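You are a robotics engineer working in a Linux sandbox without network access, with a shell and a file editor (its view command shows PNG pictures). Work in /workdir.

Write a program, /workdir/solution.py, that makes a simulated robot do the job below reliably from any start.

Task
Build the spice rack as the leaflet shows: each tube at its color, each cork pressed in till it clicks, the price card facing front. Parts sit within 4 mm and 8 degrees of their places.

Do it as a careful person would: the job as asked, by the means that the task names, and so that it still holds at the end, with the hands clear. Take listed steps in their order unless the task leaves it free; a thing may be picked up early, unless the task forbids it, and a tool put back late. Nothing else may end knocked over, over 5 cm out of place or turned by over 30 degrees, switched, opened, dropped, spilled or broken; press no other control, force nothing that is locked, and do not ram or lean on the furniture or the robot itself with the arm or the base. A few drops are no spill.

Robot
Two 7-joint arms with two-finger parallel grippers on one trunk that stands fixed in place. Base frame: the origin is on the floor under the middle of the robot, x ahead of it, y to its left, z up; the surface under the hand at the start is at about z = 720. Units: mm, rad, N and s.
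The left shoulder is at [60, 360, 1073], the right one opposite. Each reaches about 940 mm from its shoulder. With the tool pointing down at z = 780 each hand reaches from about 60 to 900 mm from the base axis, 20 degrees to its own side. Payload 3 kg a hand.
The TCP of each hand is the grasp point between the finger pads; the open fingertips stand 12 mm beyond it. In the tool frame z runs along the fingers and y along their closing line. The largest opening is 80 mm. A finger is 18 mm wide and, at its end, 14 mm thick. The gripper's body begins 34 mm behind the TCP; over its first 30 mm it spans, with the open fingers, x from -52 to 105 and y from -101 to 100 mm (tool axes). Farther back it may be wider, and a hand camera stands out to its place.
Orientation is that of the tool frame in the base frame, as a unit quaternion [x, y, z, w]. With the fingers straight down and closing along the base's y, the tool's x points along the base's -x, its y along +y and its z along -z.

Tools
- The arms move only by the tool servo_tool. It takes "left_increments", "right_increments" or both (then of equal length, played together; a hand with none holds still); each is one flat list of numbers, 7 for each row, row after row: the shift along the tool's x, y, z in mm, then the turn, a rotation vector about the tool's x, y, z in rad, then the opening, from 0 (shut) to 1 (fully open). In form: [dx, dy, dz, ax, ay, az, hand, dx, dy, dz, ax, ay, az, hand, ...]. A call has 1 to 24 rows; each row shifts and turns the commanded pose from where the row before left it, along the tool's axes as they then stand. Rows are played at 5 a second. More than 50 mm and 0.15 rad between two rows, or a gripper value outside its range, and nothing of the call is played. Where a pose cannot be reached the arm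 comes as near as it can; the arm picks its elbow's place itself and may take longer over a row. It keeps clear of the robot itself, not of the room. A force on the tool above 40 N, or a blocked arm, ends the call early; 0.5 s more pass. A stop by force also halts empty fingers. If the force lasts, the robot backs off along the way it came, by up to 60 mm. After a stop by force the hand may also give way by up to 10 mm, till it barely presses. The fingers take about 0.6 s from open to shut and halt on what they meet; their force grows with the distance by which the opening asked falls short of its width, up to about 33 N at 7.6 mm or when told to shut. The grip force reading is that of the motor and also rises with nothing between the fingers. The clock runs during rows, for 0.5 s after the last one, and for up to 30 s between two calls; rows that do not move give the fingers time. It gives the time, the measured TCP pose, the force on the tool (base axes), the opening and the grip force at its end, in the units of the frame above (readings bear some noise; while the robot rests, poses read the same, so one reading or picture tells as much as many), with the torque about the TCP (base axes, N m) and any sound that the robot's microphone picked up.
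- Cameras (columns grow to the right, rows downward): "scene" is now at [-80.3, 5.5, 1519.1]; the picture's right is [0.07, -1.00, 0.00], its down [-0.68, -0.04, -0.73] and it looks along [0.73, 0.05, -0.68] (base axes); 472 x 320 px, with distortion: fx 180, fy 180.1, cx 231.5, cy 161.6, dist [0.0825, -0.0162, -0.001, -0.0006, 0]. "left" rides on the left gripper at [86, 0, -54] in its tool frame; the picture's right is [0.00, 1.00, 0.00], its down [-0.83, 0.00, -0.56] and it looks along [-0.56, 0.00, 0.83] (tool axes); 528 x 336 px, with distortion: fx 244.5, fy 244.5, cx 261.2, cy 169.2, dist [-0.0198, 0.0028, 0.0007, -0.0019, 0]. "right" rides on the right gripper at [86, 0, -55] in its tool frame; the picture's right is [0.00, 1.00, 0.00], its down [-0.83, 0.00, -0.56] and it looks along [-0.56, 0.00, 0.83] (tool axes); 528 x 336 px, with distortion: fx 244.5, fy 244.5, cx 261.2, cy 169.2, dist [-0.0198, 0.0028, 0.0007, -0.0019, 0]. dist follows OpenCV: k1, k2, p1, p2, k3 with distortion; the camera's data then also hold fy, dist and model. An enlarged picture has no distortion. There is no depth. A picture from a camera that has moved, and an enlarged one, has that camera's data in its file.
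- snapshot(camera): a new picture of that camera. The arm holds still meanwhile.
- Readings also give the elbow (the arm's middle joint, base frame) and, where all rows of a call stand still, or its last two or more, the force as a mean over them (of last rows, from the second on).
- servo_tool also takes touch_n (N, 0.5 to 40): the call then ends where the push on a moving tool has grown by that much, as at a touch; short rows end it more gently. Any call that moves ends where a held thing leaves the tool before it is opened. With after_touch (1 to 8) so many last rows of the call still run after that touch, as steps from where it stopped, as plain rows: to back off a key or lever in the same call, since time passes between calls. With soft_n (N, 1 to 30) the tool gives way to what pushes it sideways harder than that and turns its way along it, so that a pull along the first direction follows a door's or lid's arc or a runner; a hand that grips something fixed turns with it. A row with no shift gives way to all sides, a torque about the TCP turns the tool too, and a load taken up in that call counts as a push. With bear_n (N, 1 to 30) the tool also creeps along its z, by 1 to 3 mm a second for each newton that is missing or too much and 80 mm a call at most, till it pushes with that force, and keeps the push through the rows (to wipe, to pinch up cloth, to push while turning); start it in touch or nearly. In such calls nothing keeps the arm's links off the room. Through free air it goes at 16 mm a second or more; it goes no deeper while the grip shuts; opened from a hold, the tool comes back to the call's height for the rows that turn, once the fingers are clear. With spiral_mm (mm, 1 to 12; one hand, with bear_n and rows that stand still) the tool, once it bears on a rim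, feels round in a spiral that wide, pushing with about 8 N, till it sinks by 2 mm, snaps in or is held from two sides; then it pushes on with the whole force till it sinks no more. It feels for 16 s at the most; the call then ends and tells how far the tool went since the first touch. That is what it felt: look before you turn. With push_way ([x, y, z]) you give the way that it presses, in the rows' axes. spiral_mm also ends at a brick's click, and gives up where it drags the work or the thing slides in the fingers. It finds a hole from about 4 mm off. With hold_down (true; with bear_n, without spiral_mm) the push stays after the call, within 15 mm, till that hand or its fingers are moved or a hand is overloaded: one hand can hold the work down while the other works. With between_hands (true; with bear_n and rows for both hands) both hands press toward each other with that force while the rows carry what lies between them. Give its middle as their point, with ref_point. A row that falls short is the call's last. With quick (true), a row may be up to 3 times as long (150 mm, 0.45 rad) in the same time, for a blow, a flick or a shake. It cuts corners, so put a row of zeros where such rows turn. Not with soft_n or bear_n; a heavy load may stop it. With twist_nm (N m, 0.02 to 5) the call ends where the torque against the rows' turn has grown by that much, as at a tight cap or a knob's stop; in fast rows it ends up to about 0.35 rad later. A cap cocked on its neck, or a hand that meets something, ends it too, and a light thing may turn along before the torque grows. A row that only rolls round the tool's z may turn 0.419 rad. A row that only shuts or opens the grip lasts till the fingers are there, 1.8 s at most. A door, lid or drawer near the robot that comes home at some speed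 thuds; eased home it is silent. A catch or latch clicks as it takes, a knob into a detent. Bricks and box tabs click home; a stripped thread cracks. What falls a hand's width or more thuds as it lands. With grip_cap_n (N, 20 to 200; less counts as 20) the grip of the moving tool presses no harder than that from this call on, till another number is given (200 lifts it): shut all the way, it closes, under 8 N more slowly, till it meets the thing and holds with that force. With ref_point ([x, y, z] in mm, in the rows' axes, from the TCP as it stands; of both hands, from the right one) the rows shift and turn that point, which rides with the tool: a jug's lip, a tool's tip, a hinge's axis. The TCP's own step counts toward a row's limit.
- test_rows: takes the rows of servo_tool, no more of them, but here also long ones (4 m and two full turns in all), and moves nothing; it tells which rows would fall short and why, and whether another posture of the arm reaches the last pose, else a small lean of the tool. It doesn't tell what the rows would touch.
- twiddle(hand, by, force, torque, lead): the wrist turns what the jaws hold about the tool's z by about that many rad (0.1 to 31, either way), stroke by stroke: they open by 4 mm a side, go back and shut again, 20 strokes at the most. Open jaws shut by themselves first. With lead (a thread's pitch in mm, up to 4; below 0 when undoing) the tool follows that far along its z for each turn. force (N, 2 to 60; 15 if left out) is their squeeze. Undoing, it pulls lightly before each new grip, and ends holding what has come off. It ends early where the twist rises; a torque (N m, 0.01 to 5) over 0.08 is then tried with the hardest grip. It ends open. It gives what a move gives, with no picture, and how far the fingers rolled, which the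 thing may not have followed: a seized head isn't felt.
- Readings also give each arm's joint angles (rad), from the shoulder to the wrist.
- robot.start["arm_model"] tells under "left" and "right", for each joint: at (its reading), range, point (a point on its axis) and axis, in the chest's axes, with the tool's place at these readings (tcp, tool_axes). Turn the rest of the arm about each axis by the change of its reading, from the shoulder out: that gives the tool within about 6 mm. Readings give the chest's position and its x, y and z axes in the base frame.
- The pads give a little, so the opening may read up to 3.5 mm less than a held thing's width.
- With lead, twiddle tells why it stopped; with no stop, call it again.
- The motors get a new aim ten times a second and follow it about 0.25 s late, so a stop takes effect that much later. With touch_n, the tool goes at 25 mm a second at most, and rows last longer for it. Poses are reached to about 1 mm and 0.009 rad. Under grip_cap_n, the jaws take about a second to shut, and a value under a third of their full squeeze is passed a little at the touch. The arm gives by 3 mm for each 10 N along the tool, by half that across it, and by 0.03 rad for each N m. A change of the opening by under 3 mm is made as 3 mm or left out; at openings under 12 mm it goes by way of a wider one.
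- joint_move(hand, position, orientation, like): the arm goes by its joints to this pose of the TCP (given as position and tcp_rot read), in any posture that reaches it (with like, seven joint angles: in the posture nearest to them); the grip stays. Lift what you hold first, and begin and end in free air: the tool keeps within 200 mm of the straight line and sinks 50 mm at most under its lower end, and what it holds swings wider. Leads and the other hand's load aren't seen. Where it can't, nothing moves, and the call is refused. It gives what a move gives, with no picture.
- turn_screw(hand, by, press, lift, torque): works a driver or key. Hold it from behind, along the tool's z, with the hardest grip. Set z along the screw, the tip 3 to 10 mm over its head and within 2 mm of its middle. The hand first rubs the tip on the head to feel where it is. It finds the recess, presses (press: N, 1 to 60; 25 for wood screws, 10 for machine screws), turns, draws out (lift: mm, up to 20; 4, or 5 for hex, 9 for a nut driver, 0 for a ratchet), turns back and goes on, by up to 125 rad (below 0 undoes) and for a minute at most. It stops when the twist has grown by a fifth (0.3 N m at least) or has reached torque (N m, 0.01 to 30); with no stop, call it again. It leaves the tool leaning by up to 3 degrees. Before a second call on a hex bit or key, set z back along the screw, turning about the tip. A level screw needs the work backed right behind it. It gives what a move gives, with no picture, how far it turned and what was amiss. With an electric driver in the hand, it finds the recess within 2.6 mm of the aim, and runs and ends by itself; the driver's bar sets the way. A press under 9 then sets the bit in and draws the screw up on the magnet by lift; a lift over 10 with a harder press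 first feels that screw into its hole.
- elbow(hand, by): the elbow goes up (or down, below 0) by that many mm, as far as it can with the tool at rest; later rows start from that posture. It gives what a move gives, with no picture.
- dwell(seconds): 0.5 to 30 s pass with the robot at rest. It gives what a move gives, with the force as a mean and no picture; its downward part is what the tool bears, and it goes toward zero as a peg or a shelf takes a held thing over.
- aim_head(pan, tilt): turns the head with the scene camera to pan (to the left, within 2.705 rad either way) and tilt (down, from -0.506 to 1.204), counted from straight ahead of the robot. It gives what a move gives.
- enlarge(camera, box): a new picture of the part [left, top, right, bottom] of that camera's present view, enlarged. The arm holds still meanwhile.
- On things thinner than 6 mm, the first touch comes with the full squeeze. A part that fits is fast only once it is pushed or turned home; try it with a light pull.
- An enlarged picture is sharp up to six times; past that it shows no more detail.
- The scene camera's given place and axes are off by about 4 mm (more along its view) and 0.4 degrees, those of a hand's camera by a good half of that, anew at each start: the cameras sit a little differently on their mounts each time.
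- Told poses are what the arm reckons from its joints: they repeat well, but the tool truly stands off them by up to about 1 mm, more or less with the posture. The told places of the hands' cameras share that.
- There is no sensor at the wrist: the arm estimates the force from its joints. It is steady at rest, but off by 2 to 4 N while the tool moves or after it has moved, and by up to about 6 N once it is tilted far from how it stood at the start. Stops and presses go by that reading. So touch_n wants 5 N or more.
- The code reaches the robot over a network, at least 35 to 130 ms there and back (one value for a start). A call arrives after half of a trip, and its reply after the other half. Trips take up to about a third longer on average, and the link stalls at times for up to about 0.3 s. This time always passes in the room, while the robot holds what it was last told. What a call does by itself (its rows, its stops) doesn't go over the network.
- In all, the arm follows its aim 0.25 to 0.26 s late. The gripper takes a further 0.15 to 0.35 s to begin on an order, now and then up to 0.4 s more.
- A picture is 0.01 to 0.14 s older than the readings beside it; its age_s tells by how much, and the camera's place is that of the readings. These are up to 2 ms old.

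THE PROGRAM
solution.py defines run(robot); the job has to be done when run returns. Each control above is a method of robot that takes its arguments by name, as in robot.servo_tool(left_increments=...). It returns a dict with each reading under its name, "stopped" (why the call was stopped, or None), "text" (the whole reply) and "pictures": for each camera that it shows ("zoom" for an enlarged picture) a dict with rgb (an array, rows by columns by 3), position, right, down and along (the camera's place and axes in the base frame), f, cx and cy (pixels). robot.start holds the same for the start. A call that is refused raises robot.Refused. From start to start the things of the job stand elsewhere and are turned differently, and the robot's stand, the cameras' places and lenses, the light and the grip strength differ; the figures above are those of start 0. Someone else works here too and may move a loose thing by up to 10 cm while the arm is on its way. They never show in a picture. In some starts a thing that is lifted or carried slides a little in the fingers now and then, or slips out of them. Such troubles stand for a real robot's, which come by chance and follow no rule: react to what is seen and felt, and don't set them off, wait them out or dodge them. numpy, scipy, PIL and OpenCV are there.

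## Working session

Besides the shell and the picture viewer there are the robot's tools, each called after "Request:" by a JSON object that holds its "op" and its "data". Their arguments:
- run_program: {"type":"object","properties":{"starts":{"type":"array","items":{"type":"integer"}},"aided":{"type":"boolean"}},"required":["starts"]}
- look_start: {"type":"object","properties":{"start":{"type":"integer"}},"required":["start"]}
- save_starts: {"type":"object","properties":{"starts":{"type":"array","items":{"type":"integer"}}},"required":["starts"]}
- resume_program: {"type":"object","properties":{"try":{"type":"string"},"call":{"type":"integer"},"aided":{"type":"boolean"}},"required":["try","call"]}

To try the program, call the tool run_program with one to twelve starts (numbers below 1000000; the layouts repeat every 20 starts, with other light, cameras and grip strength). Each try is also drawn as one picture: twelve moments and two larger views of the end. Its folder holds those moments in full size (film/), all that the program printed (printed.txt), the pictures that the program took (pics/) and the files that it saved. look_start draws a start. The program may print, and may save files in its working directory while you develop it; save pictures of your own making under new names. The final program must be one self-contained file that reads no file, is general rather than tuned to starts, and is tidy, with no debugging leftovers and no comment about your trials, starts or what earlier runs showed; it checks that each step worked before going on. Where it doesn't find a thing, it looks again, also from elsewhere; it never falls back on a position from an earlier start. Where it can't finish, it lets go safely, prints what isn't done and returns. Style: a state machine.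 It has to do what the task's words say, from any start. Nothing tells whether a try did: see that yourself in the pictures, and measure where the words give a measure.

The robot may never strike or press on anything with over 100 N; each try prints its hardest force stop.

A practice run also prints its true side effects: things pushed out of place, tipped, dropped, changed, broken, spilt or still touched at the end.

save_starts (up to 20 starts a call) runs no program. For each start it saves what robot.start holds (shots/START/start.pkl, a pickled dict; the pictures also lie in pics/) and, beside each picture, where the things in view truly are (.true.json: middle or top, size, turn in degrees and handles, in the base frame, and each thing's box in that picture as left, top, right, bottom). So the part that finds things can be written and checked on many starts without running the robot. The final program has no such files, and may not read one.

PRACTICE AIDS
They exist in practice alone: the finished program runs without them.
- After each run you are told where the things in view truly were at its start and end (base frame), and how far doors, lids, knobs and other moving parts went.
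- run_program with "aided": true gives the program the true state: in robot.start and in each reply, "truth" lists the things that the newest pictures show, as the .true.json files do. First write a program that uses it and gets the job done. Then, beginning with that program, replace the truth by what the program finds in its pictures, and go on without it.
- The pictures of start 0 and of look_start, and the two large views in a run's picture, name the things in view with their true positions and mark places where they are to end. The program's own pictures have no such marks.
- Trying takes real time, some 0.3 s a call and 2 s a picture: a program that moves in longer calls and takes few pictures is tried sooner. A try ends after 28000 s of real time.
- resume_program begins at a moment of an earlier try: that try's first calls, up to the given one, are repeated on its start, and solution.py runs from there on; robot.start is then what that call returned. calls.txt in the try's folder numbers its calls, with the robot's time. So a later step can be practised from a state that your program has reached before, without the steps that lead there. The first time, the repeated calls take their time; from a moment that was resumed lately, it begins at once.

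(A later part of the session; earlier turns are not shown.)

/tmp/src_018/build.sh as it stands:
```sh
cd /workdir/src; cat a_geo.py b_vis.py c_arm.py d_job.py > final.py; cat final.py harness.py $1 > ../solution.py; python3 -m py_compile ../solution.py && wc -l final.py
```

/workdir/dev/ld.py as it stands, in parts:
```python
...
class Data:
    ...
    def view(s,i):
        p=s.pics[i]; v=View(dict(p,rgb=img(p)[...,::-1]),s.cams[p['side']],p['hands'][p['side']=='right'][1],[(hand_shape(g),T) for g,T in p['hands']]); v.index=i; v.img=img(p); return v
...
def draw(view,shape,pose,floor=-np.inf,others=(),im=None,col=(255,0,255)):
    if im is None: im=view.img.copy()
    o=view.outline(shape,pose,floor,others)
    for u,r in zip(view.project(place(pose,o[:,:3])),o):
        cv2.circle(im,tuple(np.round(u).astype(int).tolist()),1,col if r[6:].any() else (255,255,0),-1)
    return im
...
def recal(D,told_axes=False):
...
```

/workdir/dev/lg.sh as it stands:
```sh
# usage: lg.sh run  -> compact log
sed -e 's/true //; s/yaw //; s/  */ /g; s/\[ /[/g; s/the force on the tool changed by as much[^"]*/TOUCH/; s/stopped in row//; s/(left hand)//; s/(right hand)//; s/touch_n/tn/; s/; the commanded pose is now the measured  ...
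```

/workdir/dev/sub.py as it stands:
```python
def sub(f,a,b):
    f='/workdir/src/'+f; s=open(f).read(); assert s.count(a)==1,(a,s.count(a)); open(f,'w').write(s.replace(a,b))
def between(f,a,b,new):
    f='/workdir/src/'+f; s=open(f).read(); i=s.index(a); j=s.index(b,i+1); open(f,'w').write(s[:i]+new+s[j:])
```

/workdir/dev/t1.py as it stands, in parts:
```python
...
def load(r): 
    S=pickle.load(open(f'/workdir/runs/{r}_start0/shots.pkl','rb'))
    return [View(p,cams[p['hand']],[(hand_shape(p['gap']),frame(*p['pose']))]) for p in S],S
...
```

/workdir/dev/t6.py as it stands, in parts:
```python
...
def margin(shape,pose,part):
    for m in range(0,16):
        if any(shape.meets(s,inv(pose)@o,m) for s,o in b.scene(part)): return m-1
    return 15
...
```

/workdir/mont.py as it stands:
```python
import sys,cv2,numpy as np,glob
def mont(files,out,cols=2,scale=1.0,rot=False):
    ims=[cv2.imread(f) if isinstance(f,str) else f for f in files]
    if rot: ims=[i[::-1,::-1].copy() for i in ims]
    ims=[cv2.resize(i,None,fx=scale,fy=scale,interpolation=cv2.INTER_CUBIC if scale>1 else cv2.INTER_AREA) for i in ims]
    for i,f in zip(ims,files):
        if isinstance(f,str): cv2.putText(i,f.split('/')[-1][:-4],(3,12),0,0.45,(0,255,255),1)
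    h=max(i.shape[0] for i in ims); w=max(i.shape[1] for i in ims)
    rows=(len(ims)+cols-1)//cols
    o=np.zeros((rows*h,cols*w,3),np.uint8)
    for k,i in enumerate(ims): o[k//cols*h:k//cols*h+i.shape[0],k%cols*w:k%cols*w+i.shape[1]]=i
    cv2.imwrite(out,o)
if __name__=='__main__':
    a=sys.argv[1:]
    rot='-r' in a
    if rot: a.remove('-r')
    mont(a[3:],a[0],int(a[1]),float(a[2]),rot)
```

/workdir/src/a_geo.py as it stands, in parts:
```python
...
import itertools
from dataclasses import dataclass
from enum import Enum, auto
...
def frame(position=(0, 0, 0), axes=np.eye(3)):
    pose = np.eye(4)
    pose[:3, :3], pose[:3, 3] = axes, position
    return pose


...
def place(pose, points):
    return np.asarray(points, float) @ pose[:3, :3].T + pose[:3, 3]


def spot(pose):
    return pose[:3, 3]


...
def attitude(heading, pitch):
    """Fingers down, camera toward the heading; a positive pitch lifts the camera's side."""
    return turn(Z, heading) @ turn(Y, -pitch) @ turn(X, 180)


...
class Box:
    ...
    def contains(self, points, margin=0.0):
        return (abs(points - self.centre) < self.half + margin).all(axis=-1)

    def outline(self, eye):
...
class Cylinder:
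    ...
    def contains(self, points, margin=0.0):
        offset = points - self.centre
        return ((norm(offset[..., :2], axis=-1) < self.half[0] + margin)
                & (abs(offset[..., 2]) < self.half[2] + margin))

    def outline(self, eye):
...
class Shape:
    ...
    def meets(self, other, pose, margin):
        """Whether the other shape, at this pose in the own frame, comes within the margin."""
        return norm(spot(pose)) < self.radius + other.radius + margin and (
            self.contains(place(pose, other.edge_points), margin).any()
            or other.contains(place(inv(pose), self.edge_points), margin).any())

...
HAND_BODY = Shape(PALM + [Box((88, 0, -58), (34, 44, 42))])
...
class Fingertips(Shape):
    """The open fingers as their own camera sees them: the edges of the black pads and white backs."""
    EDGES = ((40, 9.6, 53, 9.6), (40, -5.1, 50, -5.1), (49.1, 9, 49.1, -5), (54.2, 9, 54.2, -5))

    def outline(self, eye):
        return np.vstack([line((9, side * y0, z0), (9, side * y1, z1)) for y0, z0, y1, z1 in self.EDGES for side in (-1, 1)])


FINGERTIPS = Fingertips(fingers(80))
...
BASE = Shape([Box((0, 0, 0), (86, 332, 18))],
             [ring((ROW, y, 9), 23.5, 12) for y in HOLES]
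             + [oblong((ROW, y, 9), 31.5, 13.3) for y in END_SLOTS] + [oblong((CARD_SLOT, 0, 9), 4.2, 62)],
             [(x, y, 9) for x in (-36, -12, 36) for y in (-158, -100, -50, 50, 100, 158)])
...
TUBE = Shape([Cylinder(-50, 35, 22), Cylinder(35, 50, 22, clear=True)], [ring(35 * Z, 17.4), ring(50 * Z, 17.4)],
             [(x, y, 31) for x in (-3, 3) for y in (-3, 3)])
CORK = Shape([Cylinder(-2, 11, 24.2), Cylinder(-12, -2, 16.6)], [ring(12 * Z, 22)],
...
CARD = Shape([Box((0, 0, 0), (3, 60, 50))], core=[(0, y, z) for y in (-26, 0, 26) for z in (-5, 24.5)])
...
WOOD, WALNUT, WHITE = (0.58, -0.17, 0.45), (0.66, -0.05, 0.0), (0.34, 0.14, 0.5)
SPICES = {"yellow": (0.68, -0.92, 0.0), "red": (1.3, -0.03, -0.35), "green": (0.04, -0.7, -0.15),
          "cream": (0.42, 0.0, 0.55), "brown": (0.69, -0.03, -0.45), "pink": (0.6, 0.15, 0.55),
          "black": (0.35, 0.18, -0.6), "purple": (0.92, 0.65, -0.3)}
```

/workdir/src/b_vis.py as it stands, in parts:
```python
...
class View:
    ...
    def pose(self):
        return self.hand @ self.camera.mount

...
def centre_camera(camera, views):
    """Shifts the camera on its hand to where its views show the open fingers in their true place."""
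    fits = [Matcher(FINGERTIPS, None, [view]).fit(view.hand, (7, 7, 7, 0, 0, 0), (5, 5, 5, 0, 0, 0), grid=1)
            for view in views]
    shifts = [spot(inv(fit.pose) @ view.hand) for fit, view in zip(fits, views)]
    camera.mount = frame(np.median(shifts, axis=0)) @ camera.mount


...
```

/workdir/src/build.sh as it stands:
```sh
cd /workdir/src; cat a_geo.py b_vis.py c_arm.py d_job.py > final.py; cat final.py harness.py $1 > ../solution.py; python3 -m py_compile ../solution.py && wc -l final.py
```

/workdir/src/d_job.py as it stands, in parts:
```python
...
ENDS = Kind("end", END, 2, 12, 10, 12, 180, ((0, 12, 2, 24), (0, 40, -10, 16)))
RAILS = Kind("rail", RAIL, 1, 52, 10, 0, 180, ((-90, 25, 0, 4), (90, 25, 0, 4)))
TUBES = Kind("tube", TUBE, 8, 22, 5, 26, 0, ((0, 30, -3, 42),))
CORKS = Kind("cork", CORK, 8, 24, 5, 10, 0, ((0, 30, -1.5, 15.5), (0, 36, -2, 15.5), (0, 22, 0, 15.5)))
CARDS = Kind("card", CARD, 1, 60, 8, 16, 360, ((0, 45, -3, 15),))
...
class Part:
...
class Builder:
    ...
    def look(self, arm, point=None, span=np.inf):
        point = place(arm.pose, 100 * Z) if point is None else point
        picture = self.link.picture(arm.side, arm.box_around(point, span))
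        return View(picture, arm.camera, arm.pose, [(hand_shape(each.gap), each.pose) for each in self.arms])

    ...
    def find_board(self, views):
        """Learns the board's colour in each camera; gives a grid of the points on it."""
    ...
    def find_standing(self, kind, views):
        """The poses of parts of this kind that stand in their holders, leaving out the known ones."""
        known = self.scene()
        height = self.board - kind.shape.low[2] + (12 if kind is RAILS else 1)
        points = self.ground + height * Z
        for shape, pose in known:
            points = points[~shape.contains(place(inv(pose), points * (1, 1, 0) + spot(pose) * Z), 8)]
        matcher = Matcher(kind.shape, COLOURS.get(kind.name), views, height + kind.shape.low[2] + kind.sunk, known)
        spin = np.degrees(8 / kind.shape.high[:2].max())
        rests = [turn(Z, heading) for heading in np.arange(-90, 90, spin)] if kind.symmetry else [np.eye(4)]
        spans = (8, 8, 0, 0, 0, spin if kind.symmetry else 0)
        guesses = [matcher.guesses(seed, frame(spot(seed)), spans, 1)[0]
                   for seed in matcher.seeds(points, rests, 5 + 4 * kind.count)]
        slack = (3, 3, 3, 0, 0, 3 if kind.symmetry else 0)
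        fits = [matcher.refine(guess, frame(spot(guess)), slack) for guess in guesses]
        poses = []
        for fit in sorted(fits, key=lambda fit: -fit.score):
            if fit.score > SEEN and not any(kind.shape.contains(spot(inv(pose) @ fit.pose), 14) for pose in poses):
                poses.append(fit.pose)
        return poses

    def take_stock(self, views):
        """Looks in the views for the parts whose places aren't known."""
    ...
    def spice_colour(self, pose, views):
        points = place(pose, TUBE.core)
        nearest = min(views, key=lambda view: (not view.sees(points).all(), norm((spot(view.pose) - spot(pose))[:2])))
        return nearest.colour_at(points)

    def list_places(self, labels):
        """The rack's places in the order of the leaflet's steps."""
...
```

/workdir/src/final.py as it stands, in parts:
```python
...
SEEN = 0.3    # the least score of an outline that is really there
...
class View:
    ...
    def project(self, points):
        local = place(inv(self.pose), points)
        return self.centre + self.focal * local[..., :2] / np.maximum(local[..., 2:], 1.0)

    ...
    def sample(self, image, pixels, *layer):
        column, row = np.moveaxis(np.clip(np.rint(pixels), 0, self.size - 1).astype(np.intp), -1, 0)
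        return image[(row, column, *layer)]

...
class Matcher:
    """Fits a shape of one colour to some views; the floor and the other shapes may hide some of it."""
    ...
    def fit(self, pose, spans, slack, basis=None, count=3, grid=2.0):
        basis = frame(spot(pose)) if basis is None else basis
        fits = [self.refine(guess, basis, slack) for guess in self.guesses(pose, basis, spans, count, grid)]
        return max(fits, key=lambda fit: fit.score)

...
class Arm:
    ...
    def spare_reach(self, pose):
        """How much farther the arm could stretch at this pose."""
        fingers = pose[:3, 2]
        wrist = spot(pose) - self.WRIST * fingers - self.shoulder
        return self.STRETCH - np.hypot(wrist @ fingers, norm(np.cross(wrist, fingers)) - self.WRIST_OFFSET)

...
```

```bash
cd /workdir; python3 dev/sm.py 023 2>/dev/null | cut -c1-250; for s in 13 16; do grep -E '^base|^  part (end|rail|card)' runs/023_start$s/log.txt; grep -c '^  part' runs/023_start$s/log.txt; tail -n 3 runs/023_start$s/log.txt | cut -c1-200; done
```

```text
023_start11
endl y-81 #30: h(-1,16,42) spiral[-1.7,0.4,-9.6] in2.2 
endl y223 #52: h(-8,20,12) spiral[-0.7,0.1,-9.7] in1.2 
pinkl y20 #209: h(-19,37,31) spiral[-0.2,0.7,-0.9] in-1.0 
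cardr y71 #496: h(-8,13,45) in1.4 end 834.7 calls 519
023_start12
cardr y70 #490: h(-9,13,45) in0.9 end 798.7 calls 515
023_start13
search -> CHOOSE call 50 search -> CHOOSE call 72 search -> CHOOSE call 90 search -> CHOOSE call 108 search -> CHOOSE call 126 search -> CHOOSE call 148 end 329.3 calls 148
023_start14
endl y222 #51: h(-9,22,12) spiral[-3.0,-0.5,-10.8] in-0.5 
greenl y122 #141: RACK3.0 h(-20,39,30) in-1.8 
corkr y87 #396: RACK3.3 h(-6,14,36) in2.7 click 
corkr y53 #419: TROUBLE carry stopped in row 4 (right hand): the held thing left the tool; the commanded pose is now the measu 
corkr y-15 #470: h(-5,13,30) in2.4 click search -> CHOOSE call 513 
cardr y70 #535: h(-8,13,45) in0.8 end 884.7 calls 561
023_start15
raill y70 #71: RACK3.0 h(-0,2,25) spiral[-0.3,1.6,-0.2] MISS16.2 h(-1,3,23) spiral[2.7,1.1,-0.2] MISS15.7 RACK3.3 h(0,2,23) spiral[-2.5,-3.0,-5.4] MISS16.1 RACK3.5 h(-0,3,25)CARRY h(0,3,25) in0.4 
raill y72 #125: h(-0,2,25) spiral[-0.5,-5.1,-3.7] MISS16.2 h(-0,3,24) spiral[2.6,2.9,1.2] MISS16.3 h(-0,3,22) spiral[-1.7,-2.8,-11.0] in1.4 
yellowl y190 #169: h(-18,38,30) spiral[1.0,0.4,-1.1] in-0.6 
greenl y122 #216: h(-18,38,30) spiral[-2.4,-0.2,-1.1] in-0.5 
pinkl y20 #285: h(-17,37,30) spiral[0.2,0.1,-9.4] in2.0 
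blackl y-14 #306: h(-18,38,30) spiral[0.7,0.6,-9.1] in0.3 
purplel y-48 #330: RACK4.6 h(-17,37,30) spiral[-2.7,-2.0,-11.9] in0.9 
corkl y193 #353: RACK3.2 h(-6,14,30) in2.9 click 
corkl y159 #397: RACK6.5 h(-3,11,30)CARRY h(-3,11,30) MISS14.3 h(-3,11,30) MISS14.0 h(-3,11,30) MISS15.4 h(-3,11,30)CARRY h(-6,13,30) in0.8 
corkl y155 #465: h(-5,14,30) MISS14.5 h(-5,14,30) in5.4 click 
corkl y126 #519: h(-2,11,30) MISS14.6 h(-2,11,30) in5.2 click 
corkl y92 #572: RACK7.3 h(-4,12,30)CARRY RACK6.2 h(-4,12,30)CARRY h(-4,12,30) MISS14.5 h(-3,11,30) MISS14.6 h(-4,12,30) MISS14.7 h(-4,12,30)CARRY h(-6,13,30) in1.0 
corkr y88 #639: RACK9.2 h(-9,16,36)CARRY RACK3.4 h(-9,15,36) in2.0 click 
corkl y186 #782: TROUBLE grasp the fingers met something at the cork call 786 
corkl y186 #788: TROUBLE grasp the fingers met something at the cork call 792 
corkl y186 #794: TROUBLE grasp the fingers met something at the cork call 798 
corkl y186 #800: TROUBLE grasp the fingers met something at the cork call 804 
corkl y186 #806: TROUBLE grasp the fingers met something at the cork call 810 end 1348.8 calls 813
023_start16
search -> CHOOSE call 49 search -> CHOOSE call 71 search -> CHOOSE call 89 search -> CHOOSE call 107 search -> CHOOSE call 125 search -> CHOOSE call 147 end 319.9 calls 147
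base (array([812.4,  69.8, 738.2]), [0.02, 0.01, -0.09]) [[84.4, 1.5, -55.6], [81.3, -1.3, -52.0]]
  part end [672.6 305.4 766.8] [0. 0. 1.]
  part end [672.5 375.5 766.8] [ 0.   0.  -0.5]
  part rail [677.5  70.2 745.6] [ 0.  0. -0.]
  part card [ 667.1 -175.4  757.6] [  0.    0.  179.3]
20
  search -> CHOOSE call 126
  search -> CHOOSE call 148
end 329.3 calls 148
base (array([812. ,  70.8, 736.4]), [-0.01, 0.01, -0.21]) [[85.4, 1.7, -55.2], [85.3, 2.9, -56.0]]
  part end [672.2 306.5 765.5] [0.  0.  1.1]
  part end [672.2 376.5 765.5] [ 0.   0.  -0.2]
  part rail [677.   70.9 743.4] [ 0.   0.  -0.1]
  part card [ 666.1 -173.9  753.6] [ 0.   0.  -0.9]
20
  search -> CHOOSE call 125
  search -> CHOOSE call 147
end 319.9 calls 147
```

```bash
cd /workdir; cat dev/t6.py | head -40; cat > /tmp/a.py <<'E'
exec(open('/workdir/dev/ld.py').read())
for n in range(20):
    s=pickle.load(open(f'/workdir/shots/{n}/start.pkl','rb'))
    print(n,s['chest position'],s['arm_model']['left']['point'][0],s['arm_model']['right']['point'][0],end=' | ')
E
python3 /tmp/a.py
```

```text
exec(open('dev/ld.py').read())
class R: pass
r=R(); r.start=pickle.load(open('shots/0/start.pkl','rb')); b=Builder(r)
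b.base=frame((812,70,738)); b.places=b.list_places(list(SPICES)); b.parts=[Part(e.name,e.kind) for e in b.places]
T=dict(yellow=(857,393),red=(767,341),green=(857,289),cream=(767,445),brown=(767,289),pink=(857,341),black=(767,393),purple=(857,445))
P=[(672,305,767),(672,375,767),(677,70,745)]+[(*T[n],779) for n in SPICES]+[(x,y,744) for x in (747,812) for y in (-155,-207,-259,-311)]+[(667,-175,754)]
for p,q in zip(b.parts,P):
    p.pose=frame(q); p.at=p.home=Place(p.name,p.kind,p.pose,p.kind.sunk,False)
def margin(shape,pose,part):
    for m in range(0,16):
        if any(shape.meets(s,inv(pose)@o,m) for s,o in b.scene(part)): return m-1
    return 15
if __name__=='__main__':
  while True:
    t=time.time(); s=b.choose(); t=time.time()-t
    if s is not State.LOCATE: print(s); break
    j=b.job; k=j.part.kind; F=Shape(fingers(k.width+2*k.room))
    a,c=j.pick@inv(j.hold),j.seat@inv(j.hold)
    print(f"{j.part.name:7s}{j.arm.side:6s}{spot(j.pick)} -> {spot(j.seat)} pitch {angle_between(-Z,a[:3,2]):.0f} reach {j.arm.spare_reach(a):.0f} {j.arm.spare_reach(c):.0f} body {margin(HAND_BODY,a,j.part)} {margin(HAND_BODY,c,j.part)} fingers {margin(F,a,j.part)} {margin(F,c,j.part)} {t:.1f}s")
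    j.part.pose,j.part.at=j.seat,j.goal
    if not j.goal.in_rack: j.part.home=j.goal
0 [0.1, 0.0, 1072.9] [60.0, 360.0, 0.0] [60.0, -360.0, 0.0] | 1 [-0.0, -0.0, 1072.9] [60.0, 360.0, 0.0] [60.0, -360.0, 0.0] | 2 [-0.0, -0.0, 1072.9] [60.0, 360.0, 0.0] [60.0, -360.0, 0.0] | 3 [0.0, 0.0, 1073.1] [60.0, 360.0, 0.0] [60.0, -360.0, 0.0] | 4 [0.1, 0.3, 1072.9] [60.0, 360.0, 0.0] [60.0, -360.0, 0.0] | 5 [-0.0, -0.1, 1072.8] [60.0, 360.0, 0.0] [60.0, -360.0, 0.0] | 6 [0.1, 0.1, 1073.1] [60.0, 360.0, 0.0] [60.0, -360.0, 0.0] | 7 [-0.2, -0.1, 1072.9] [60.0, 360.0, 0.0] [60.0, -360.0, 0.0] | 8 [-0.0, -0.1, 1073.0] [60.0, 360.0, 0.0] [60.0, -360.0, 0.0] | 9 [-0.1, 0.3, 1072.8] [60.0, 360.0, 0.0] [60.0, -360.0, 0.0] | 10 [-0.1, 0.0, 1072.9] [60.0, 360.0, 0.0] [60.0, -360.0, 0.0] | 11 [0.0, 0.0, 1073.1] [60.0, 360.0, 0.0] [60.0, -360.0, 0.0] | 12 [0.1, 0.0, 1073.0] [60.0, 360.0, 0.0] [60.0, -360.0, 0.0] | 13 [0.2, 0.0, 1072.9] [60.0, 360.0, 0.0] [60.0, -360.0, 0.0] | 14 [-0.1, -0.0, 1072.9] [60.0, 360.0, 0.0] [60.0, -360.0, 0.0] | 15 [0.0, 0.1, 1072.9] [60.0, 360.0, 0.0] [60.0, -360.0, 0.0] | 16 [0.0, -0.1, 1072.8] [60.0, 360.0, 0.0] [60.0, -360.0, 0.0] | 17 [0.0, -0.1, 1073.1] [60.0, 360.0, 0.0] [60.0, -360.0, 0.0] | 18 [0.0, 0.1, 1073.0] [60.0, 360.0, 0.0] [60.0, -360.0, 0.0] | 19 [0.0, 0.1, 1073.0] [60.0, 360.0, 0.0] [60.0, -360.0, 0.0] | 
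```

```bash
cd /workdir; python3 dev/t6.py 2>&1 | cut -c1-130; cat > /tmp/a.py <<'E'
__name__='x'
exec(open('/workdir/dev/t6.py').read())
arm=b.arms[0]; part=b.parts[0]
for g in ((0,12,2,24),(0,20,-2,22),(0,25,-4,20),(0,30,-6,18),(0,35,-8,17),(0,40,-10,16),(0,45,-10,16),(0,45,-14,16),(0,50,-14,16),(0,40,-16,16)):
    hold=inv(frame((g[2],0,g[3]))@attitude(0,g[1])); 
    print(g,[ (round(arm.spare_reach(q@inv(hold))),margin(HAND_BODY,q@inv(hold),p)) for p,q in ((b.parts[0],b.parts[0].pose),(b.parts[1],b.parts[1].pose),(part,b.places[0].pose),(part,b.places[1].pose))])
E
python3 /tmp/a.py
```

```text
end    left  [672. 305. 767.] -> [824. -82. 772.] pitch 40 reach 273 12 body 15 15 fingers 15 15 0.0s
end    left  [672. 375. 767.] -> [824. 222. 772.] pitch 12 reach 224 63 body 14 7 fingers 15 15 0.0s
rail   left  [677.  70. 745.] -> [824.  70. 801.] pitch 25 reach 138 11 body 15 15 fingers 15 15 0.0s
yellow left  [857. 393. 779.] -> [824. 189. 785.] pitch 30 reach 93 87 body 7 15 fingers -1 6 0.0s
red    left  [767. 341. 779.] -> [824. 155. 785.] pitch 30 reach 182 82 body 15 9 fingers 0 0 0.0s
green  left  [857. 289. 779.] -> [824. 121. 785.] pitch 30 reach 91 75 body 7 9 fingers -1 0 0.0s
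cream  left  [767. 445. 779.] -> [824.  87. 785.] pitch 30 reach 177 66 body 15 9 fingers -1 0 0.0s
brown  left  [767. 289. 779.] -> [824.  53. 785.] pitch 30 reach 179 56 body 13 9 fingers 15 0 0.0s
pink   left  [857. 341. 779.] -> [824.  19. 785.] pitch 30 reach 94 44 body 15 9 fingers 15 0 0.0s
black  left  [767. 393. 779.] -> [824. -15. 785.] pitch 30 reach 181 32 body 15 9 fingers 15 0 0.0s
purple left  [857. 445. 779.] -> [824. -49. 785.] pitch 30 reach 89 18 body 15 9 fingers 15 0 0.0s
cork   left  [ 747. -155.  744.] -> [824. 189. 837.] pitch 36 reach 26 98 body 6 15 fingers 4 5 0.1s
cork   right [ 812. -155.  744.] -> [ 747. -155.  744.] pitch 30 reach 95 150 body 6 6 fingers 5 7 0.2s
cork   left  [ 747. -155.  744.] -> [824. 155. 837.] pitch 36 reach 26 93 body 6 15 fingers 4 3 0.1s
cork   right [ 747. -207.  744.] -> [ 747. -155.  744.] pitch 30 reach 166 150 body 8 6 fingers 5 15 0.2s
cork   left  [ 747. -155.  744.] -> [824. 121. 837.] pitch 36 reach 26 86 body 6 12 fingers 15 3 0.1s
cork   right [ 812. -207.  744.] -> [824.  87. 837.] pitch 36 reach 113 13 body 8 15 fingers 5 2 0.0s
cork   right [ 747. -259.  744.] -> [824.  53. 837.] pitch 30 reach 176 18 body 12 15 fingers 6 2 0.0s
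cork   right [ 812. -259.  744.] -> [824.  19. 837.] pitch 30 reach 115 32 body 14 15 fingers 5 2 0.0s
cork   right [ 747. -311.  744.] -> [824. -15. 837.] pitch 30 reach 181 45 body 15 15 fingers 15 2 0.0s
cork   right [ 812. -311.  744.] -> [824. -49. 837.] pitch 30 reach 120 57 body 15 15 fingers 15 2 0.0s
card   right [ 667. -175.  754.] -> [782.  70. 760.] pitch 45 reach 243 47 body 15 7 fingers 15 12 0.0s
State.INSPECT
(0, 12, 2, 24) [(222, 14), (224, 14), (-47, 15), (63, 7)]
(0, 20, -2, 22) [(245, 15), (247, 15), (-25, 15), (87, 8)]
(0, 25, -4, 20) [(255, 14), (258, 14), (-14, 15), (99, 3)]
(0, 30, -6, 18) [(264, 13), (266, 13), (-4, 15), (109, -1)]
(0, 35, -8, 17) [(270, 14), (272, 14), (5, 15), (117, -1)]
(0, 40, -10, 16) [(273, 15), (276, 15), (12, 15), (123, -1)]
(0, 45, -10, 16) [(273, 15), (275, 15), (16, 15), (126, -1)]
(0, 45, -14, 16) [(277, 15), (279, 15), (19, 15), (130, -1)]
(0, 50, -14, 16) [(274, 15), (275, 15), (22, 15), (130, -1)]
(0, 40, -16, 16) [(279, 15), (281, 15), (17, 15), (129, -1)]
```

```bash
cd /workdir; for s in 13 16; do grep -E '^  part (cork|[ybpgr][er]|cream|pink|bl|pu)' runs/023_start$s/log.txt | sed 's/  part //; s/\[0. 0. 0.\]//; s/  */ /g' | tr '\n' ';'; echo; grep -E '^  places|^==|TROUB' runs/023_start$s/log.txt | cut -c1-300;  sh dev/lg.sh 023_start$s | grep -A3 -m1 '^==' | cut -c1-200; done
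```

```text
yellow [857.6 393.6 779.2] ;red [767.3 341.4 779.2] ;green [857.8 289.1 779.2] ;cream [767.4 445.6 779.2] ;brown [ 809.7 -168.1 779.2] ;pink [857.8 341.4 779.2] ;black [767.4 393.5 779.2] ;purple [767.3 289.3 779.2] ;cork [ 747.3 -155.1 743.8] ;cork [ 812.2 -155.3 743.8] ;cork [ 812.6 -259.3 743.8] ;cork [ 812.7 -207.2 743.8] ;cork [ 747.3 -207. 743.8] ;cork [ 747.4 -259.2 743.8] ;cork [ 812.5 -311.6 743.8] ;cork [ 747.2 -311.2 743.8] ;
  places [('end', -82), ('end', 222), ('rail', 70), ('yellow', 189), ('red', 155), ('green', 121), ('cream', 87), ('brown', 53), ('pink', 19), ('black', -15), ('purple', -49), ('cork', 189), ('cork', 155), ('cork', 121), ('cork', 87), ('cork', 53), ('cork', 19), ('cork', -15), ('cork', -49), ('card'
yellow [857.3 394.6 777.4] ;red [767. 342.4 777.4] ;green [857.6 290.1 777.4] ;cream [767.1 446.7 777.4] ;brown [ 809.9 -168.7 777.4] ;pink [857.7 342.5 777.4] ;black [767.1 394.5 777.4] ;purple [767. 290.2 777.4] ;cork [ 811.7 -206.5 742.7] ;cork [ 811.6 -258.7 742.7] ;cork [ 811.5 -310.8 742.7] ;cork [ 811.1 -155. 742.7] ;cork [ 746.3 -258.4 742.7] ;cork [ 746.2 -154.7 742.7] ;cork [ 746.1 -310.3 742.7] ;cork [ 746.1 -206.5 742.7] ;
  places [('end', -81), ('end', 223), ('rail', 71), ('yellow', 190), ('red', 156), ('green', 122), ('cream', 88), ('brown', 54), ('pink', 20), ('black', -14), ('purple', -48), ('cork', 190), ('cork', 156), ('cork', 122), ('cork', 88), ('cork', 54), ('cork', 20), ('cork', -14), ('cork', -48), ('card'
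```

```bash
cd /workdir; cat > dev/t11.py <<'E'
# offline survey: candidates and their scores
exec(open('/workdir/dev/ld.py').read())
np.set_printoptions(precision=1)
TR={'tube':[(x,y) for x in (767,857) for y in (289,341,393,445)],'cork':[(x,y) for x in (747,812) for y in (-155,-207,-259,-311)],'end':[(672,305),(672,375)],'rail':[(677,70)],'card':[(667,-175)]}
NAMES=dict(yellow=(857,393),red=(767,341),green=(857,289),cream=(767,445),brown=(767,289),pink=(857,341),black=(767,393),purple=(857,445))
def builder(D):
    b=Builder.__new__(Builder); b.base=D.base; b.searches=0
    sv=[i for i,p in enumerate(D.pics) if p['state']=='survey']
    b.ground=b.find_board([D.view(i) for i in sv[:2]]); b.places=b.list_places(list(SPICES)); b.parts=[Part(e.name,e.kind) for e in b.places]
    b.shows_print=lambda p:True
    return b,[D.view(i) for i in sv[6:14]]
if __name__=='__main__':
  for run in sys.argv[1:]:
    D=Data(run)
    if run<'019': recal(D)
    b,V=builder(D); log={}
    ref=Matcher.refine
    def spy(s,*a):
        f=ref(s,*a); k=[k.name for k in (ENDS,RAILS,TUBES,CORKS,CARDS) if k.shape is s.shape][0]
        d=norm(np.array(TR[k])-spot(f.pose)[:2],axis=1); log.setdefault(k,[]).append((int(d.argmin()) if d.min()<4 else -1,f.score,spot(f.pose),d.min())); return f
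    Matcher.refine=spy; t=time.time(); b.take_stock(V); Matcher.refine=ref
    out=run[4:]
    for k,v in log.items():
        good=[max([s for i,s,_,_ in v if i==n],default=0) for n in range(len(TR[k]))]; bad=max([(s,tuple(p[:2].round().astype(int).tolist())) for i,s,p,d in v if d>20],default=(0,))
        out+=f" | {k} {min(good):.2f}#{np.argmin(good)} bad {bad[0]:.2f}"+(str(bad[1]) if bad[0]>.28 else '')
    wrong=[p.name for p in b.parts if p.pose is None or min(norm(np.array([NAMES[p.name]] if p.kind is TUBES else TR[p.kind.name])-spot(p.pose)[:2],axis=1))>4]
    print(out,wrong,'cardz',[spot(p.pose)[2].round(1).item() for p in b.parts[-1:] if p.pose is not None],f"{time.time()-t:.0f}s")
E
python3 dev/t11.py 017_start7 017_start8 018_start9 022 023_start11 023_start12 023_start13 023_start14 023_start15 023_start16
```

```text
start7 | rail 0.95#0 bad 0.65(677, 36) | end 0.60#1 bad 0.00 | card 0.76#0 bad 0.32(712, 467) | cork 0.80#7 bad 0.00 | tube 0.44#7 bad 0.41(813, -168) [] cardz [754.1] 20s
start8 | rail 0.90#0 bad 0.60(678, 36) | end 0.57#1 bad 0.00 | card 0.71#0 bad 0.23 | cork 0.78#7 bad 0.00 | tube 0.42#2 bad 0.42(810, -168) ['brown', 'black'] cardz [753.9] 19s
start9 | rail 0.91#0 bad 0.60(678, 103) | end 0.58#1 bad 0.00 | card 0.83#0 bad 0.37(797, 468) | cork 0.78#3 bad 0.00 | tube 0.40#7 bad 0.38(810, -168) [] cardz [756.3] 20s
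 | rail 0.94#0 bad 0.62(677, 36) | end 0.56#1 bad 0.00 | card 0.81#0 bad 0.09 | cork 0.81#3 bad 0.00 | tube 0.42#7 bad 0.43(810, -169) ['brown', 'purple'] cardz [754.6] 22s
start11 | rail 0.92#0 bad 0.61(677, 105) | end 0.62#1 bad 0.00 | card 0.76#0 bad 0.13 | cork 0.79#3 bad 0.00 | tube 0.39#2 bad 0.34(811, -288) [] cardz [754.8] 21s
start12 | rail 0.95#0 bad 0.63(678, 104) | end 0.61#1 bad 0.00 | card 0.82#0 bad 0.16 | cork 0.82#3 bad 0.00 | tube 0.45#2 bad 0.33(810, -289) [] cardz [755.0] 21s
start13 | rail 0.93#0 bad 0.60(678, 36) | end 0.67#0 bad 0.00 | card 0.78#0 bad 0.32(714, 468) | cork 0.79#3 bad 0.00 | tube 0.47#7 bad 0.38(810, -289) [] cardz [757.6] 21s
start14 | rail 0.93#0 bad 0.64(677, 36) | end 0.56#1 bad 0.00 | card 0.83#0 bad 0.37(796, 468) | cork 0.82#7 bad 0.00 | tube 0.41#2 bad 0.39(813, -169) [] cardz [754.7] 20s
start15 | rail 0.92#0 bad 0.62(677, 36) | end 0.64#1 bad 0.00 | card 0.78#0 bad 0.13 | cork 0.80#3 bad 0.00 | tube 0.46#7 bad 0.45(810, -168) [] cardz [754.3] 20s
start16 | rail 0.91#0 bad 0.61(677, 37) | end 0.64#1 bad 0.00 | card 0.80#0 bad 0.25 | cork 0.79#1 bad 0.00 | tube 0.42#7 bad 0.45(810, -169) ['brown', 'purple'] cardz [753.6] 20s
```

```bash
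cd /workdir; cat > /tmp/e.py <<'E'
exec(open('/workdir/dev/sub.py').read())
sub('a_geo.py','''             [(x, y, 31) for x in (-3, 3) for y in (-3, 3)])''','''             [(x, y, 31) for x in (-3, 3) for y in (-3, 3)] + [(0, 0, z) for z in range(-16, 25, 8)])''')
sub('d_job.py','points = place(pose, TUBE.core)','points = place(pose, TUBE.core[:4])')
sub('d_job.py','''            if fit.score > SEEN and not any(kind.shape.contains(spot(inv(pose) @ fit.pose), 14) for pose in poses):
                poses.append(fit.pose)
''','''            if fit.score > SEEN and not any(kind.shape.meets(shape, inv(fit.pose) @ pose, 4) for shape, pose in known):
                poses.append(fit.pose)
                known = known + [(kind.shape, fit.pose)]
''')
E
python3 /tmp/e.py; sh src/build.sh
(python3 dev/t11.py 017_start7 017_start8 018_start9 022 023_start11 > /tmp/o1 & python3 dev/t11.py 023_start12 023_start13 023_start14 023_start15 023_start16 > /tmp/o2; wait; cat /tmp/o1 /tmp/o2 | sed 's/| rail.*| cork/cork/')
cat > /tmp/a.py <<'E'
exec(open('/workdir/dev/ld.py').read())
ims=[]
for r,z in (('023_start13',(667.1,-175.4,757.6)),('023_start16',(666.1,-173.9,753.6)),('023_start14',(667,-175,754.7))):
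    D=Data(r); v=D.view(14); im=draw(v,CARD,frame(z))
    for u in v.project(place(frame(z),[(-1.5,y,h) for y in range(-26,27,4) for h in (11,16,21,-6,-2,2)])): cv2.circle(im,tuple(np.round(u).astype(int).tolist()),1,(0,0,255),-1)
    ims.append(im)
mont(ims,'/tmp/a.png',3,1)
E
python3 /tmp/a.py
```

```text
1248 final.py
start7 cork 0.80#7 bad 0.00 | tube 0.44#7 bad 0.16 [] cardz [754.1] 18s
start8 cork 0.78#7 bad 0.00 | tube 0.42#2 bad 0.42(810, -168) [] cardz [753.9] 17s
start9 cork 0.78#3 bad 0.00 | tube 0.40#7 bad 0.34(811, -289) [] cardz [756.3] 19s
 cork 0.81#3 bad 0.00 | tube 0.42#7 bad 0.43(810, -169) [] cardz [754.6] 20s
start11 cork 0.79#3 bad 0.00 | tube 0.39#2 bad 0.34(811, -288) [] cardz [754.8] 20s
start12 cork 0.82#3 bad 0.00 | tube 0.45#2 bad 0.33(810, -289) [] cardz [755.0] 18s
start13 cork 0.79#3 bad 0.00 | tube 0.47#7 bad 0.38(810, -289) [] cardz [757.6] 18s
start14 cork 0.82#7 bad 0.00 | tube 0.41#2 bad 0.39(813, -169) [] cardz [754.7] 21s
start15 cork 0.80#3 bad 0.00 | tube 0.46#7 bad 0.32(810, -289) [] cardz [754.3] 21s
start16 cork 0.79#1 bad 0.00 | tube 0.42#7 bad 0.34(811, -289) [] cardz [753.6] 20s
```

View /tmp/a.png

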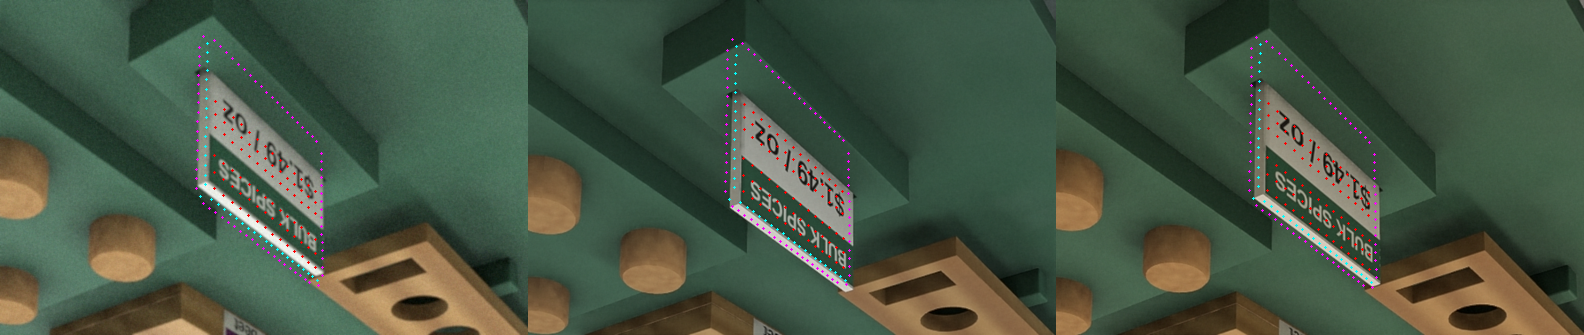

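```bash
cd /workdir; cat > /tmp/e.py <<'E'
exec(open('/workdir/dev/sub.py').read())
between('d_job.py','''        """Whether the card's side''','    def read_labels','''        """Whether the card's side toward the robot is the printed one, which is partly dark."""
        arm = min(self.arms, key=lambda arm: norm(spot(arm.pose) - spot(pose)))
        view = self.look(arm, spot(pose), 100)
        face = place(pose, [(-1.5, y, z) for y in range(-24, 25, 3) for z in range(-4, 19, 2)])
        ink, paper = np.percentile(view.sample(view.colours, view.project(face))[:, 2], (20, 85))
        return ink < paper - 0.3

''')
E
python3 /tmp/e.py; sh src/build.sh
cat > dev/bf.sh <<'E'
for d in /workdir/runs/$1*; do echo $d; grep ^base $d/log.txt; awk '/^==/{p=1} p' $d/log.txt | grep -E 'fit[0-9]+ BASE' | sed -E 's/.* s=([0-9.]+).* at \[([^]]*)\] d .*/\1 \2/' | awk 'NR%'${2:-1}'==0{printf "%s:%.1f,%.1f ", substr($1,2),$2-812,$3-70}'; echo; done
E
sh dev/bf.sh 023_start15; sh dev/bf.sh 023_start14;  sh dev/bf.sh 023_start11 2;  sh dev/bf.sh 023_start12 2; grep -E 'fit[0-9]+ FING' runs/023_start15/log.txt | sed -E 's/ at.* d / /; s/\[0. 0. 0.\].*//'
```

```text
1248 final.py
/workdir/runs/023_start15
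base (array([812.4,  69.8, 736.7]), [0.01, 0.01, -0.0]) [[89.2, 1.5, -56.3], [84.6, -1.2, -53.7]]
.83:2.9,1.2 .84:2.6,1.2 .82:2.7,1.3 .80:2.8,2.2 .79:4.4,4.2 .80:2.5,1.5 .77:3.3,4.1 .80:2.9,2.3 .81:3.2,2.3 .77:3.2,2.3 .79:3.3,1.6 .76:3.6,2.3 .76:3.3,2.8 .74:3.7,3.0 .72:3.8,3.0 .71:3.9,2.8 .64:4.4,4.3 .72:2.7,3.8 .64:7.9,5.5 .64:7.3,5.6 .64:7.8,5.8 .63:8.0,5.1 .63:8.0,5.1 .63:7.8,5.2 .64:7.9,5.2 .61:7.3,5.4 .61:7.4,5.5 .53:3.5,4.8 .64:7.1,4.9 .62:6.9,4.9 .56:7.6,6.1 .60:7.2,5.7 .61:6.5,5.4 .61:0.6,1.0 .69:1.9,-0.2 .60:0.0,0.3 .61:-0.1,1.4 .69:1.1,1.0 .67:0.8,1.5 .72:0.7,1.9 
/workdir/runs/023_start14
base (array([811.6,  70.4, 738.1]), [-0.02, 0.01, 0.06]) [[85.3, 0.4, -53.2], [85.6, -1.1, -52.1]]
.85:-2.9,0.0 .84:-2.8,-0.1 .82:-2.8,-0.1 .82:-2.9,0.0 .79:-2.9,0.0 .74:-2.8,0.0 .72:-2.6,0.1 .74:-2.8,0.0 .73:-3.2,-0.1 .73:-3.2,-0.6 .73:-3.2,-0.5 .78:-2.0,0.1 .75:-1.9,1.5 .81:-1.1,0.9 .66:0.1,0.3 .67:0.0,0.2 .67:0.6,0.2 .66:0.1,-0.1 .65:-0.2,0.2 .70:0.0,1.4 
/workdir/runs/023_start11
base (array([812.2,  71. , 737.2]), [-0.05, 0.01, 0.03]) [[84.4, 0.8, -53.4], [85.6, -1.8, -55.3]]
.79:1.0,3.2 .78:1.1,3.2 .76:0.5,3.2 .76:0.2,3.0 .77:0.2,3.2 .74:0.4,3.3 .76:0.4,3.1 .69:0.6,1.8 .64:1.6,1.6 .66:1.6,1.6 
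/workdir/runs/023_start12
base (array([812.3,  70.4, 738.1]), [0.01, 0.01, 0.04]) [[85.0, 0.8, -51.6], [82.6, -0.4, -52.7]]
.90:0.3,0.2 .83:0.4,0.3 .83:0.3,0.3 .82:0.2,0.4 .81:0.3,0.5 .78:0.3,0.8 .76:-0.3,-0.5 .74:0.1,1.0 .70:0.9,1.9 .73:1.2,1.1 
  fit5 FINGERTIPS v[6] s=0.00/0.00 [-4.1  0.   1.1] [-0.  0. -0.]  0.1s
  fit6 FINGERTIPS v[7] s=0.00/0.00 [-4.6 -0.   2. ] [ 0. -0.  0.]  0.1s
  fit7 FINGERTIPS v[8] s=0.00/0.00 [-4.4 -0.   2.1] [ 0. -0. -0.]  0.1s
  fit8 FINGERTIPS v[9] s=0.00/0.00 [-5.2  0.1  2.7] [ 0. -0.  0.]  0.1s
  fit9 FINGERTIPS v[10] s=0.38/0.00 [ 0.3  0.9 -0.2] [-0.  0. -0.]  0.2s
  fit10 FINGERTIPS v[11] s=0.44/0.00 [0.4 0.9 0.1] 
  fit11 FINGERTIPS v[12] s=0.39/0.00 [ 0.4  0.9 -0.3] [-0. -0.  0.]  0.1s
  fit12 FINGERTIPS v[13] s=0.45/0.00 [ 0.4  0.9 -0.4] [-0.  0. -0.]  0.2s
```

```bash
cd /workdir; cat > /tmp/e.py <<'E'
exec(open('/workdir/dev/sub.py').read())
sub('a_geo.py','''    EDGES = ((40''','''    see_through_hands = True
    EDGES = ((40''') if 0 else None
between('b_vis.py','''    fits = [Matcher(FINGERTIPS''','''    camera.mount = frame(np.median''','''    shifts = []
    for view in map(copy, views):
        view.blockers = []
        fit = Matcher(FINGERTIPS, None, [view]).fit(view.hand, (7, 7, 7, 0, 0, 0), (5, 5, 5, 0, 0, 0), grid=1)
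        shifts.append(spot(inv(fit.pose) @ view.hand))
''')
sub('a_geo.py','from dataclasses','from copy import copy\nfrom dataclasses')
E
python3 /tmp/e.py; sh src/build.sh
cat > dev/t12.py <<'E'
exec(open('/workdir/dev/ld.py').read())
np.set_printoptions(precision=1)
TRUE=frame((812,70,738))
ta=int(sys.argv[1])
for run in sys.argv[2:]:
    D=Data(run); recal(D,ta); out=f"{run[4:]} {spot(D.base)-spot(TRUE)} {[spot(c.mount).round(1).tolist() for c in D.cams.values()]}\n    "
    for i in range(2,14):
        v=D.view(i); f=Matcher(BASE,WOOD,[v]).fit(TRUE,(6,6,0,0,0,0),(5,5,0,0,0,.1),count=2)
        d=(spot(f.pose)-spot(TRUE))@v.pose[:3,:3]
        if f.score>.5 and len(v.outline(BASE,f.pose))>100: out+=f"{i}{D.pics[i]['side'][0]}({d[0]:.1f},{d[1]:.1f}) "
    print(out)
E
R="022 023_start11 023_start12 023_start13 023_start14 023_start15 023_start16"; python3 dev/t12.py 0 $R > /tmp/o1 & python3 dev/t12.py 1 $R > /tmp/o2; wait; cat /tmp/o1 /tmp/o2
```

```text
1251 final.py
 [ 0.5  0.7 -0.7] [[86.2, -0.6, -55.4], [85.1, 1.0, -55.8]]
    2l(0.7,-0.1) 3r(0.1,-0.1) 4l(1.6,-0.4) 5r(0.1,-0.1) 7l(-1.3,-0.7) 8l(-0.8,0.5) 9l(-0.8,-0.2) 11r(-0.0,-0.5) 12r(-0.7,-0.6) 13r(-0.6,-0.2) 
start11 [ 0.1  1.  -0.8] [[84.4, 0.8, -53.4], [85.6, -1.9, -55.3]]
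    2l(1.0,-0.6) 3r(0.1,-0.3) 4l(1.9,-0.5) 5r(1.2,-0.2) 7l(-2.5,-0.3) 8l(-0.2,0.6) 9l(-1.0,0.1) 11r(-1.0,0.2) 12r(-1.1,-0.1) 13r(-0.6,0.0) 
start12 [0.3 0.4 0.1] [[85.0, 0.8, -51.6], [82.6, -0.4, -52.7]]
    2l(0.8,-0.1) 3r(0.5,0.2) 4l(-0.1,0.2) 5r(-0.2,0.2) 7l(-0.5,-0.3) 8l(-0.7,0.2) 9l(-0.6,-0.2) 11r(-0.4,-0.5) 12r(0.2,-0.3) 13r(0.1,-0.3) 
start13 [ 0.4 -0.2  0.3] [[84.4, 1.5, -55.6], [81.3, -1.4, -52.1]]
    2l(-0.6,0.4) 3r(-0.5,0.4) 4l(2.9,0.1) 5r(-0.3,0.2) 7l(0.0,-0.7) 8l(0.2,0.3) 9l(-0.6,-0.9) 11r(0.3,-0.7) 12r(0.6,0.7) 13r(0.9,0.4) 
start14 [-0.3  0.5 -0.1] [[85.2, 0.0, -52.6], [85.5, -1.2, -52.2]]
    2l(0.4,-0.7) 3r(0.2,-0.5) 4l(0.1,-0.0) 5r(1.3,0.1) 6l(-0.8,0.4) 7l(-0.8,-0.1) 8l(0.1,0.3) 9l(-0.3,0.4) 11r(-0.6,-0.0) 12r(-0.3,-0.4) 13r(-0.6,0.0) 
start15 [ 0.4 -0.1 -1.3] [[89.1, 1.1, -56.4], [84.6, -1.2, -53.7]]
    2l(0.7,-0.8) 3r(-1.4,-0.6) 4l(0.4,-0.6) 5r(-0.4,-0.6) 7l(-0.7,-0.1) 8l(-0.1,0.2) 9l(-0.5,-0.6) 11r(1.3,0.1) 12r(0.5,0.6) 13r(0.1,0.2) 
start16 [-0.1  0.9 -1.5] [[85.4, 1.7, -55.1], [85.3, 2.9, -56.1]]
    2l(1.5,-2.0) 3r(-0.9,-1.7) 4l(1.3,-0.6) 5r(2.7,-0.2) 7l(-2.0,-0.2) 8l(-0.8,0.3) 9l(-1.8,0.1) 11r(-0.2,-0.2) 12r(-1.2,-0.1) 13r(-0.0,0.9) 
 [ 0.4  0.5 -0.6] [[86.2, -0.6, -55.5], [85.1, 1.0, -55.7]]
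    2l(0.5,0.1) 3r(-0.1,-0.1) 4l(1.3,-0.4) 5r(0.1,-0.1) 7l(-0.9,-0.3) 8l(-0.7,0.3) 9l(-0.6,-0.2) 11r(-0.1,-0.4) 12r(-0.5,-0.6) 13r(-0.3,0.2) 
start11 [ 0.3  1.4 -0.7] [[84.4, 0.8, -53.4], [85.6, -1.6, -55.3]]
    2l(1.2,-0.2) 3r(0.7,-0.5) 4l(2.5,-0.7) 5r(1.4,0.1) 7l(-2.3,-0.2) 8l(-0.5,0.7) 9l(-1.0,0.6) 11r(-1.6,-0.5) 12r(-1.2,-0.4) 13r(-0.8,-0.5) 
start12 [0.3 0.5 0.2] [[84.9, 0.9, -51.7], [82.6, -0.4, -52.7]]
    2l(0.3,0.0) 3r(0.5,0.4) 4l(1.0,0.1) 5r(0.2,0.2) 7l(-0.4,-0.6) 8l(-0.7,0.2) 9l(-0.8,-0.3) 11r(-0.6,-0.8) 12r(-0.1,-0.4) 13r(-0.5,-0.1) 
start13 [ 0.6 -0.   0.1] [[84.4, 1.5, -55.6], [81.3, -1.4, -52.2]]
    2l(-0.3,0.3) 3r(-0.5,0.4) 4l(2.2,0.1) 5r(-0.3,0.2) 7l(-0.2,-0.8) 8l(-0.3,0.2) 9l(-1.0,-0.9) 11r(0.3,-1.1) 12r(0.3,0.4) 13r(0.9,0.1) 
start14 [-0.2  0.3 -0.1] [[85.2, 0.2, -52.6], [85.5, -1.1, -52.1]]
    2l(0.1,-0.6) 3r(0.2,-0.5) 4l(0.0,0.1) 5r(1.2,0.1) 6l(-0.5,-0.0) 7l(-0.5,-0.0) 8l(0.1,-0.1) 9l(-0.0,0.2) 11r(-0.5,-0.1) 12r(-0.4,-0.2) 13r(-0.7,0.2) 
start15 [ 0.3 -0.7 -1.7] [[89.0, 0.9, -56.4], [84.5, -1.3, -53.7]]
    2l(0.4,-1.6) 3r(-2.1,-1.1) 4l(-0.1,-0.7) 5r(-0.4,-0.8) 7l(-0.3,-0.1) 8l(0.3,-0.1) 9l(0.2,-0.2) 11r(1.9,-0.0) 12r(0.6,0.6) 13r(0.5,0.6) 
start16 [ 0.1  0.3 -1.3] [[85.4, 1.7, -55.2], [85.3, 2.8, -56.0]]
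    2l(1.1,-1.4) 3r(-1.1,-1.4) 4l(0.7,-0.5) 5r(2.4,-0.1) 7l(-1.2,-0.2) 8l(-0.6,0.1) 9l(-1.0,-0.4) 11r(0.5,-0.4) 12r(-0.8,-0.2) 13r(0.3,0.7) 
```

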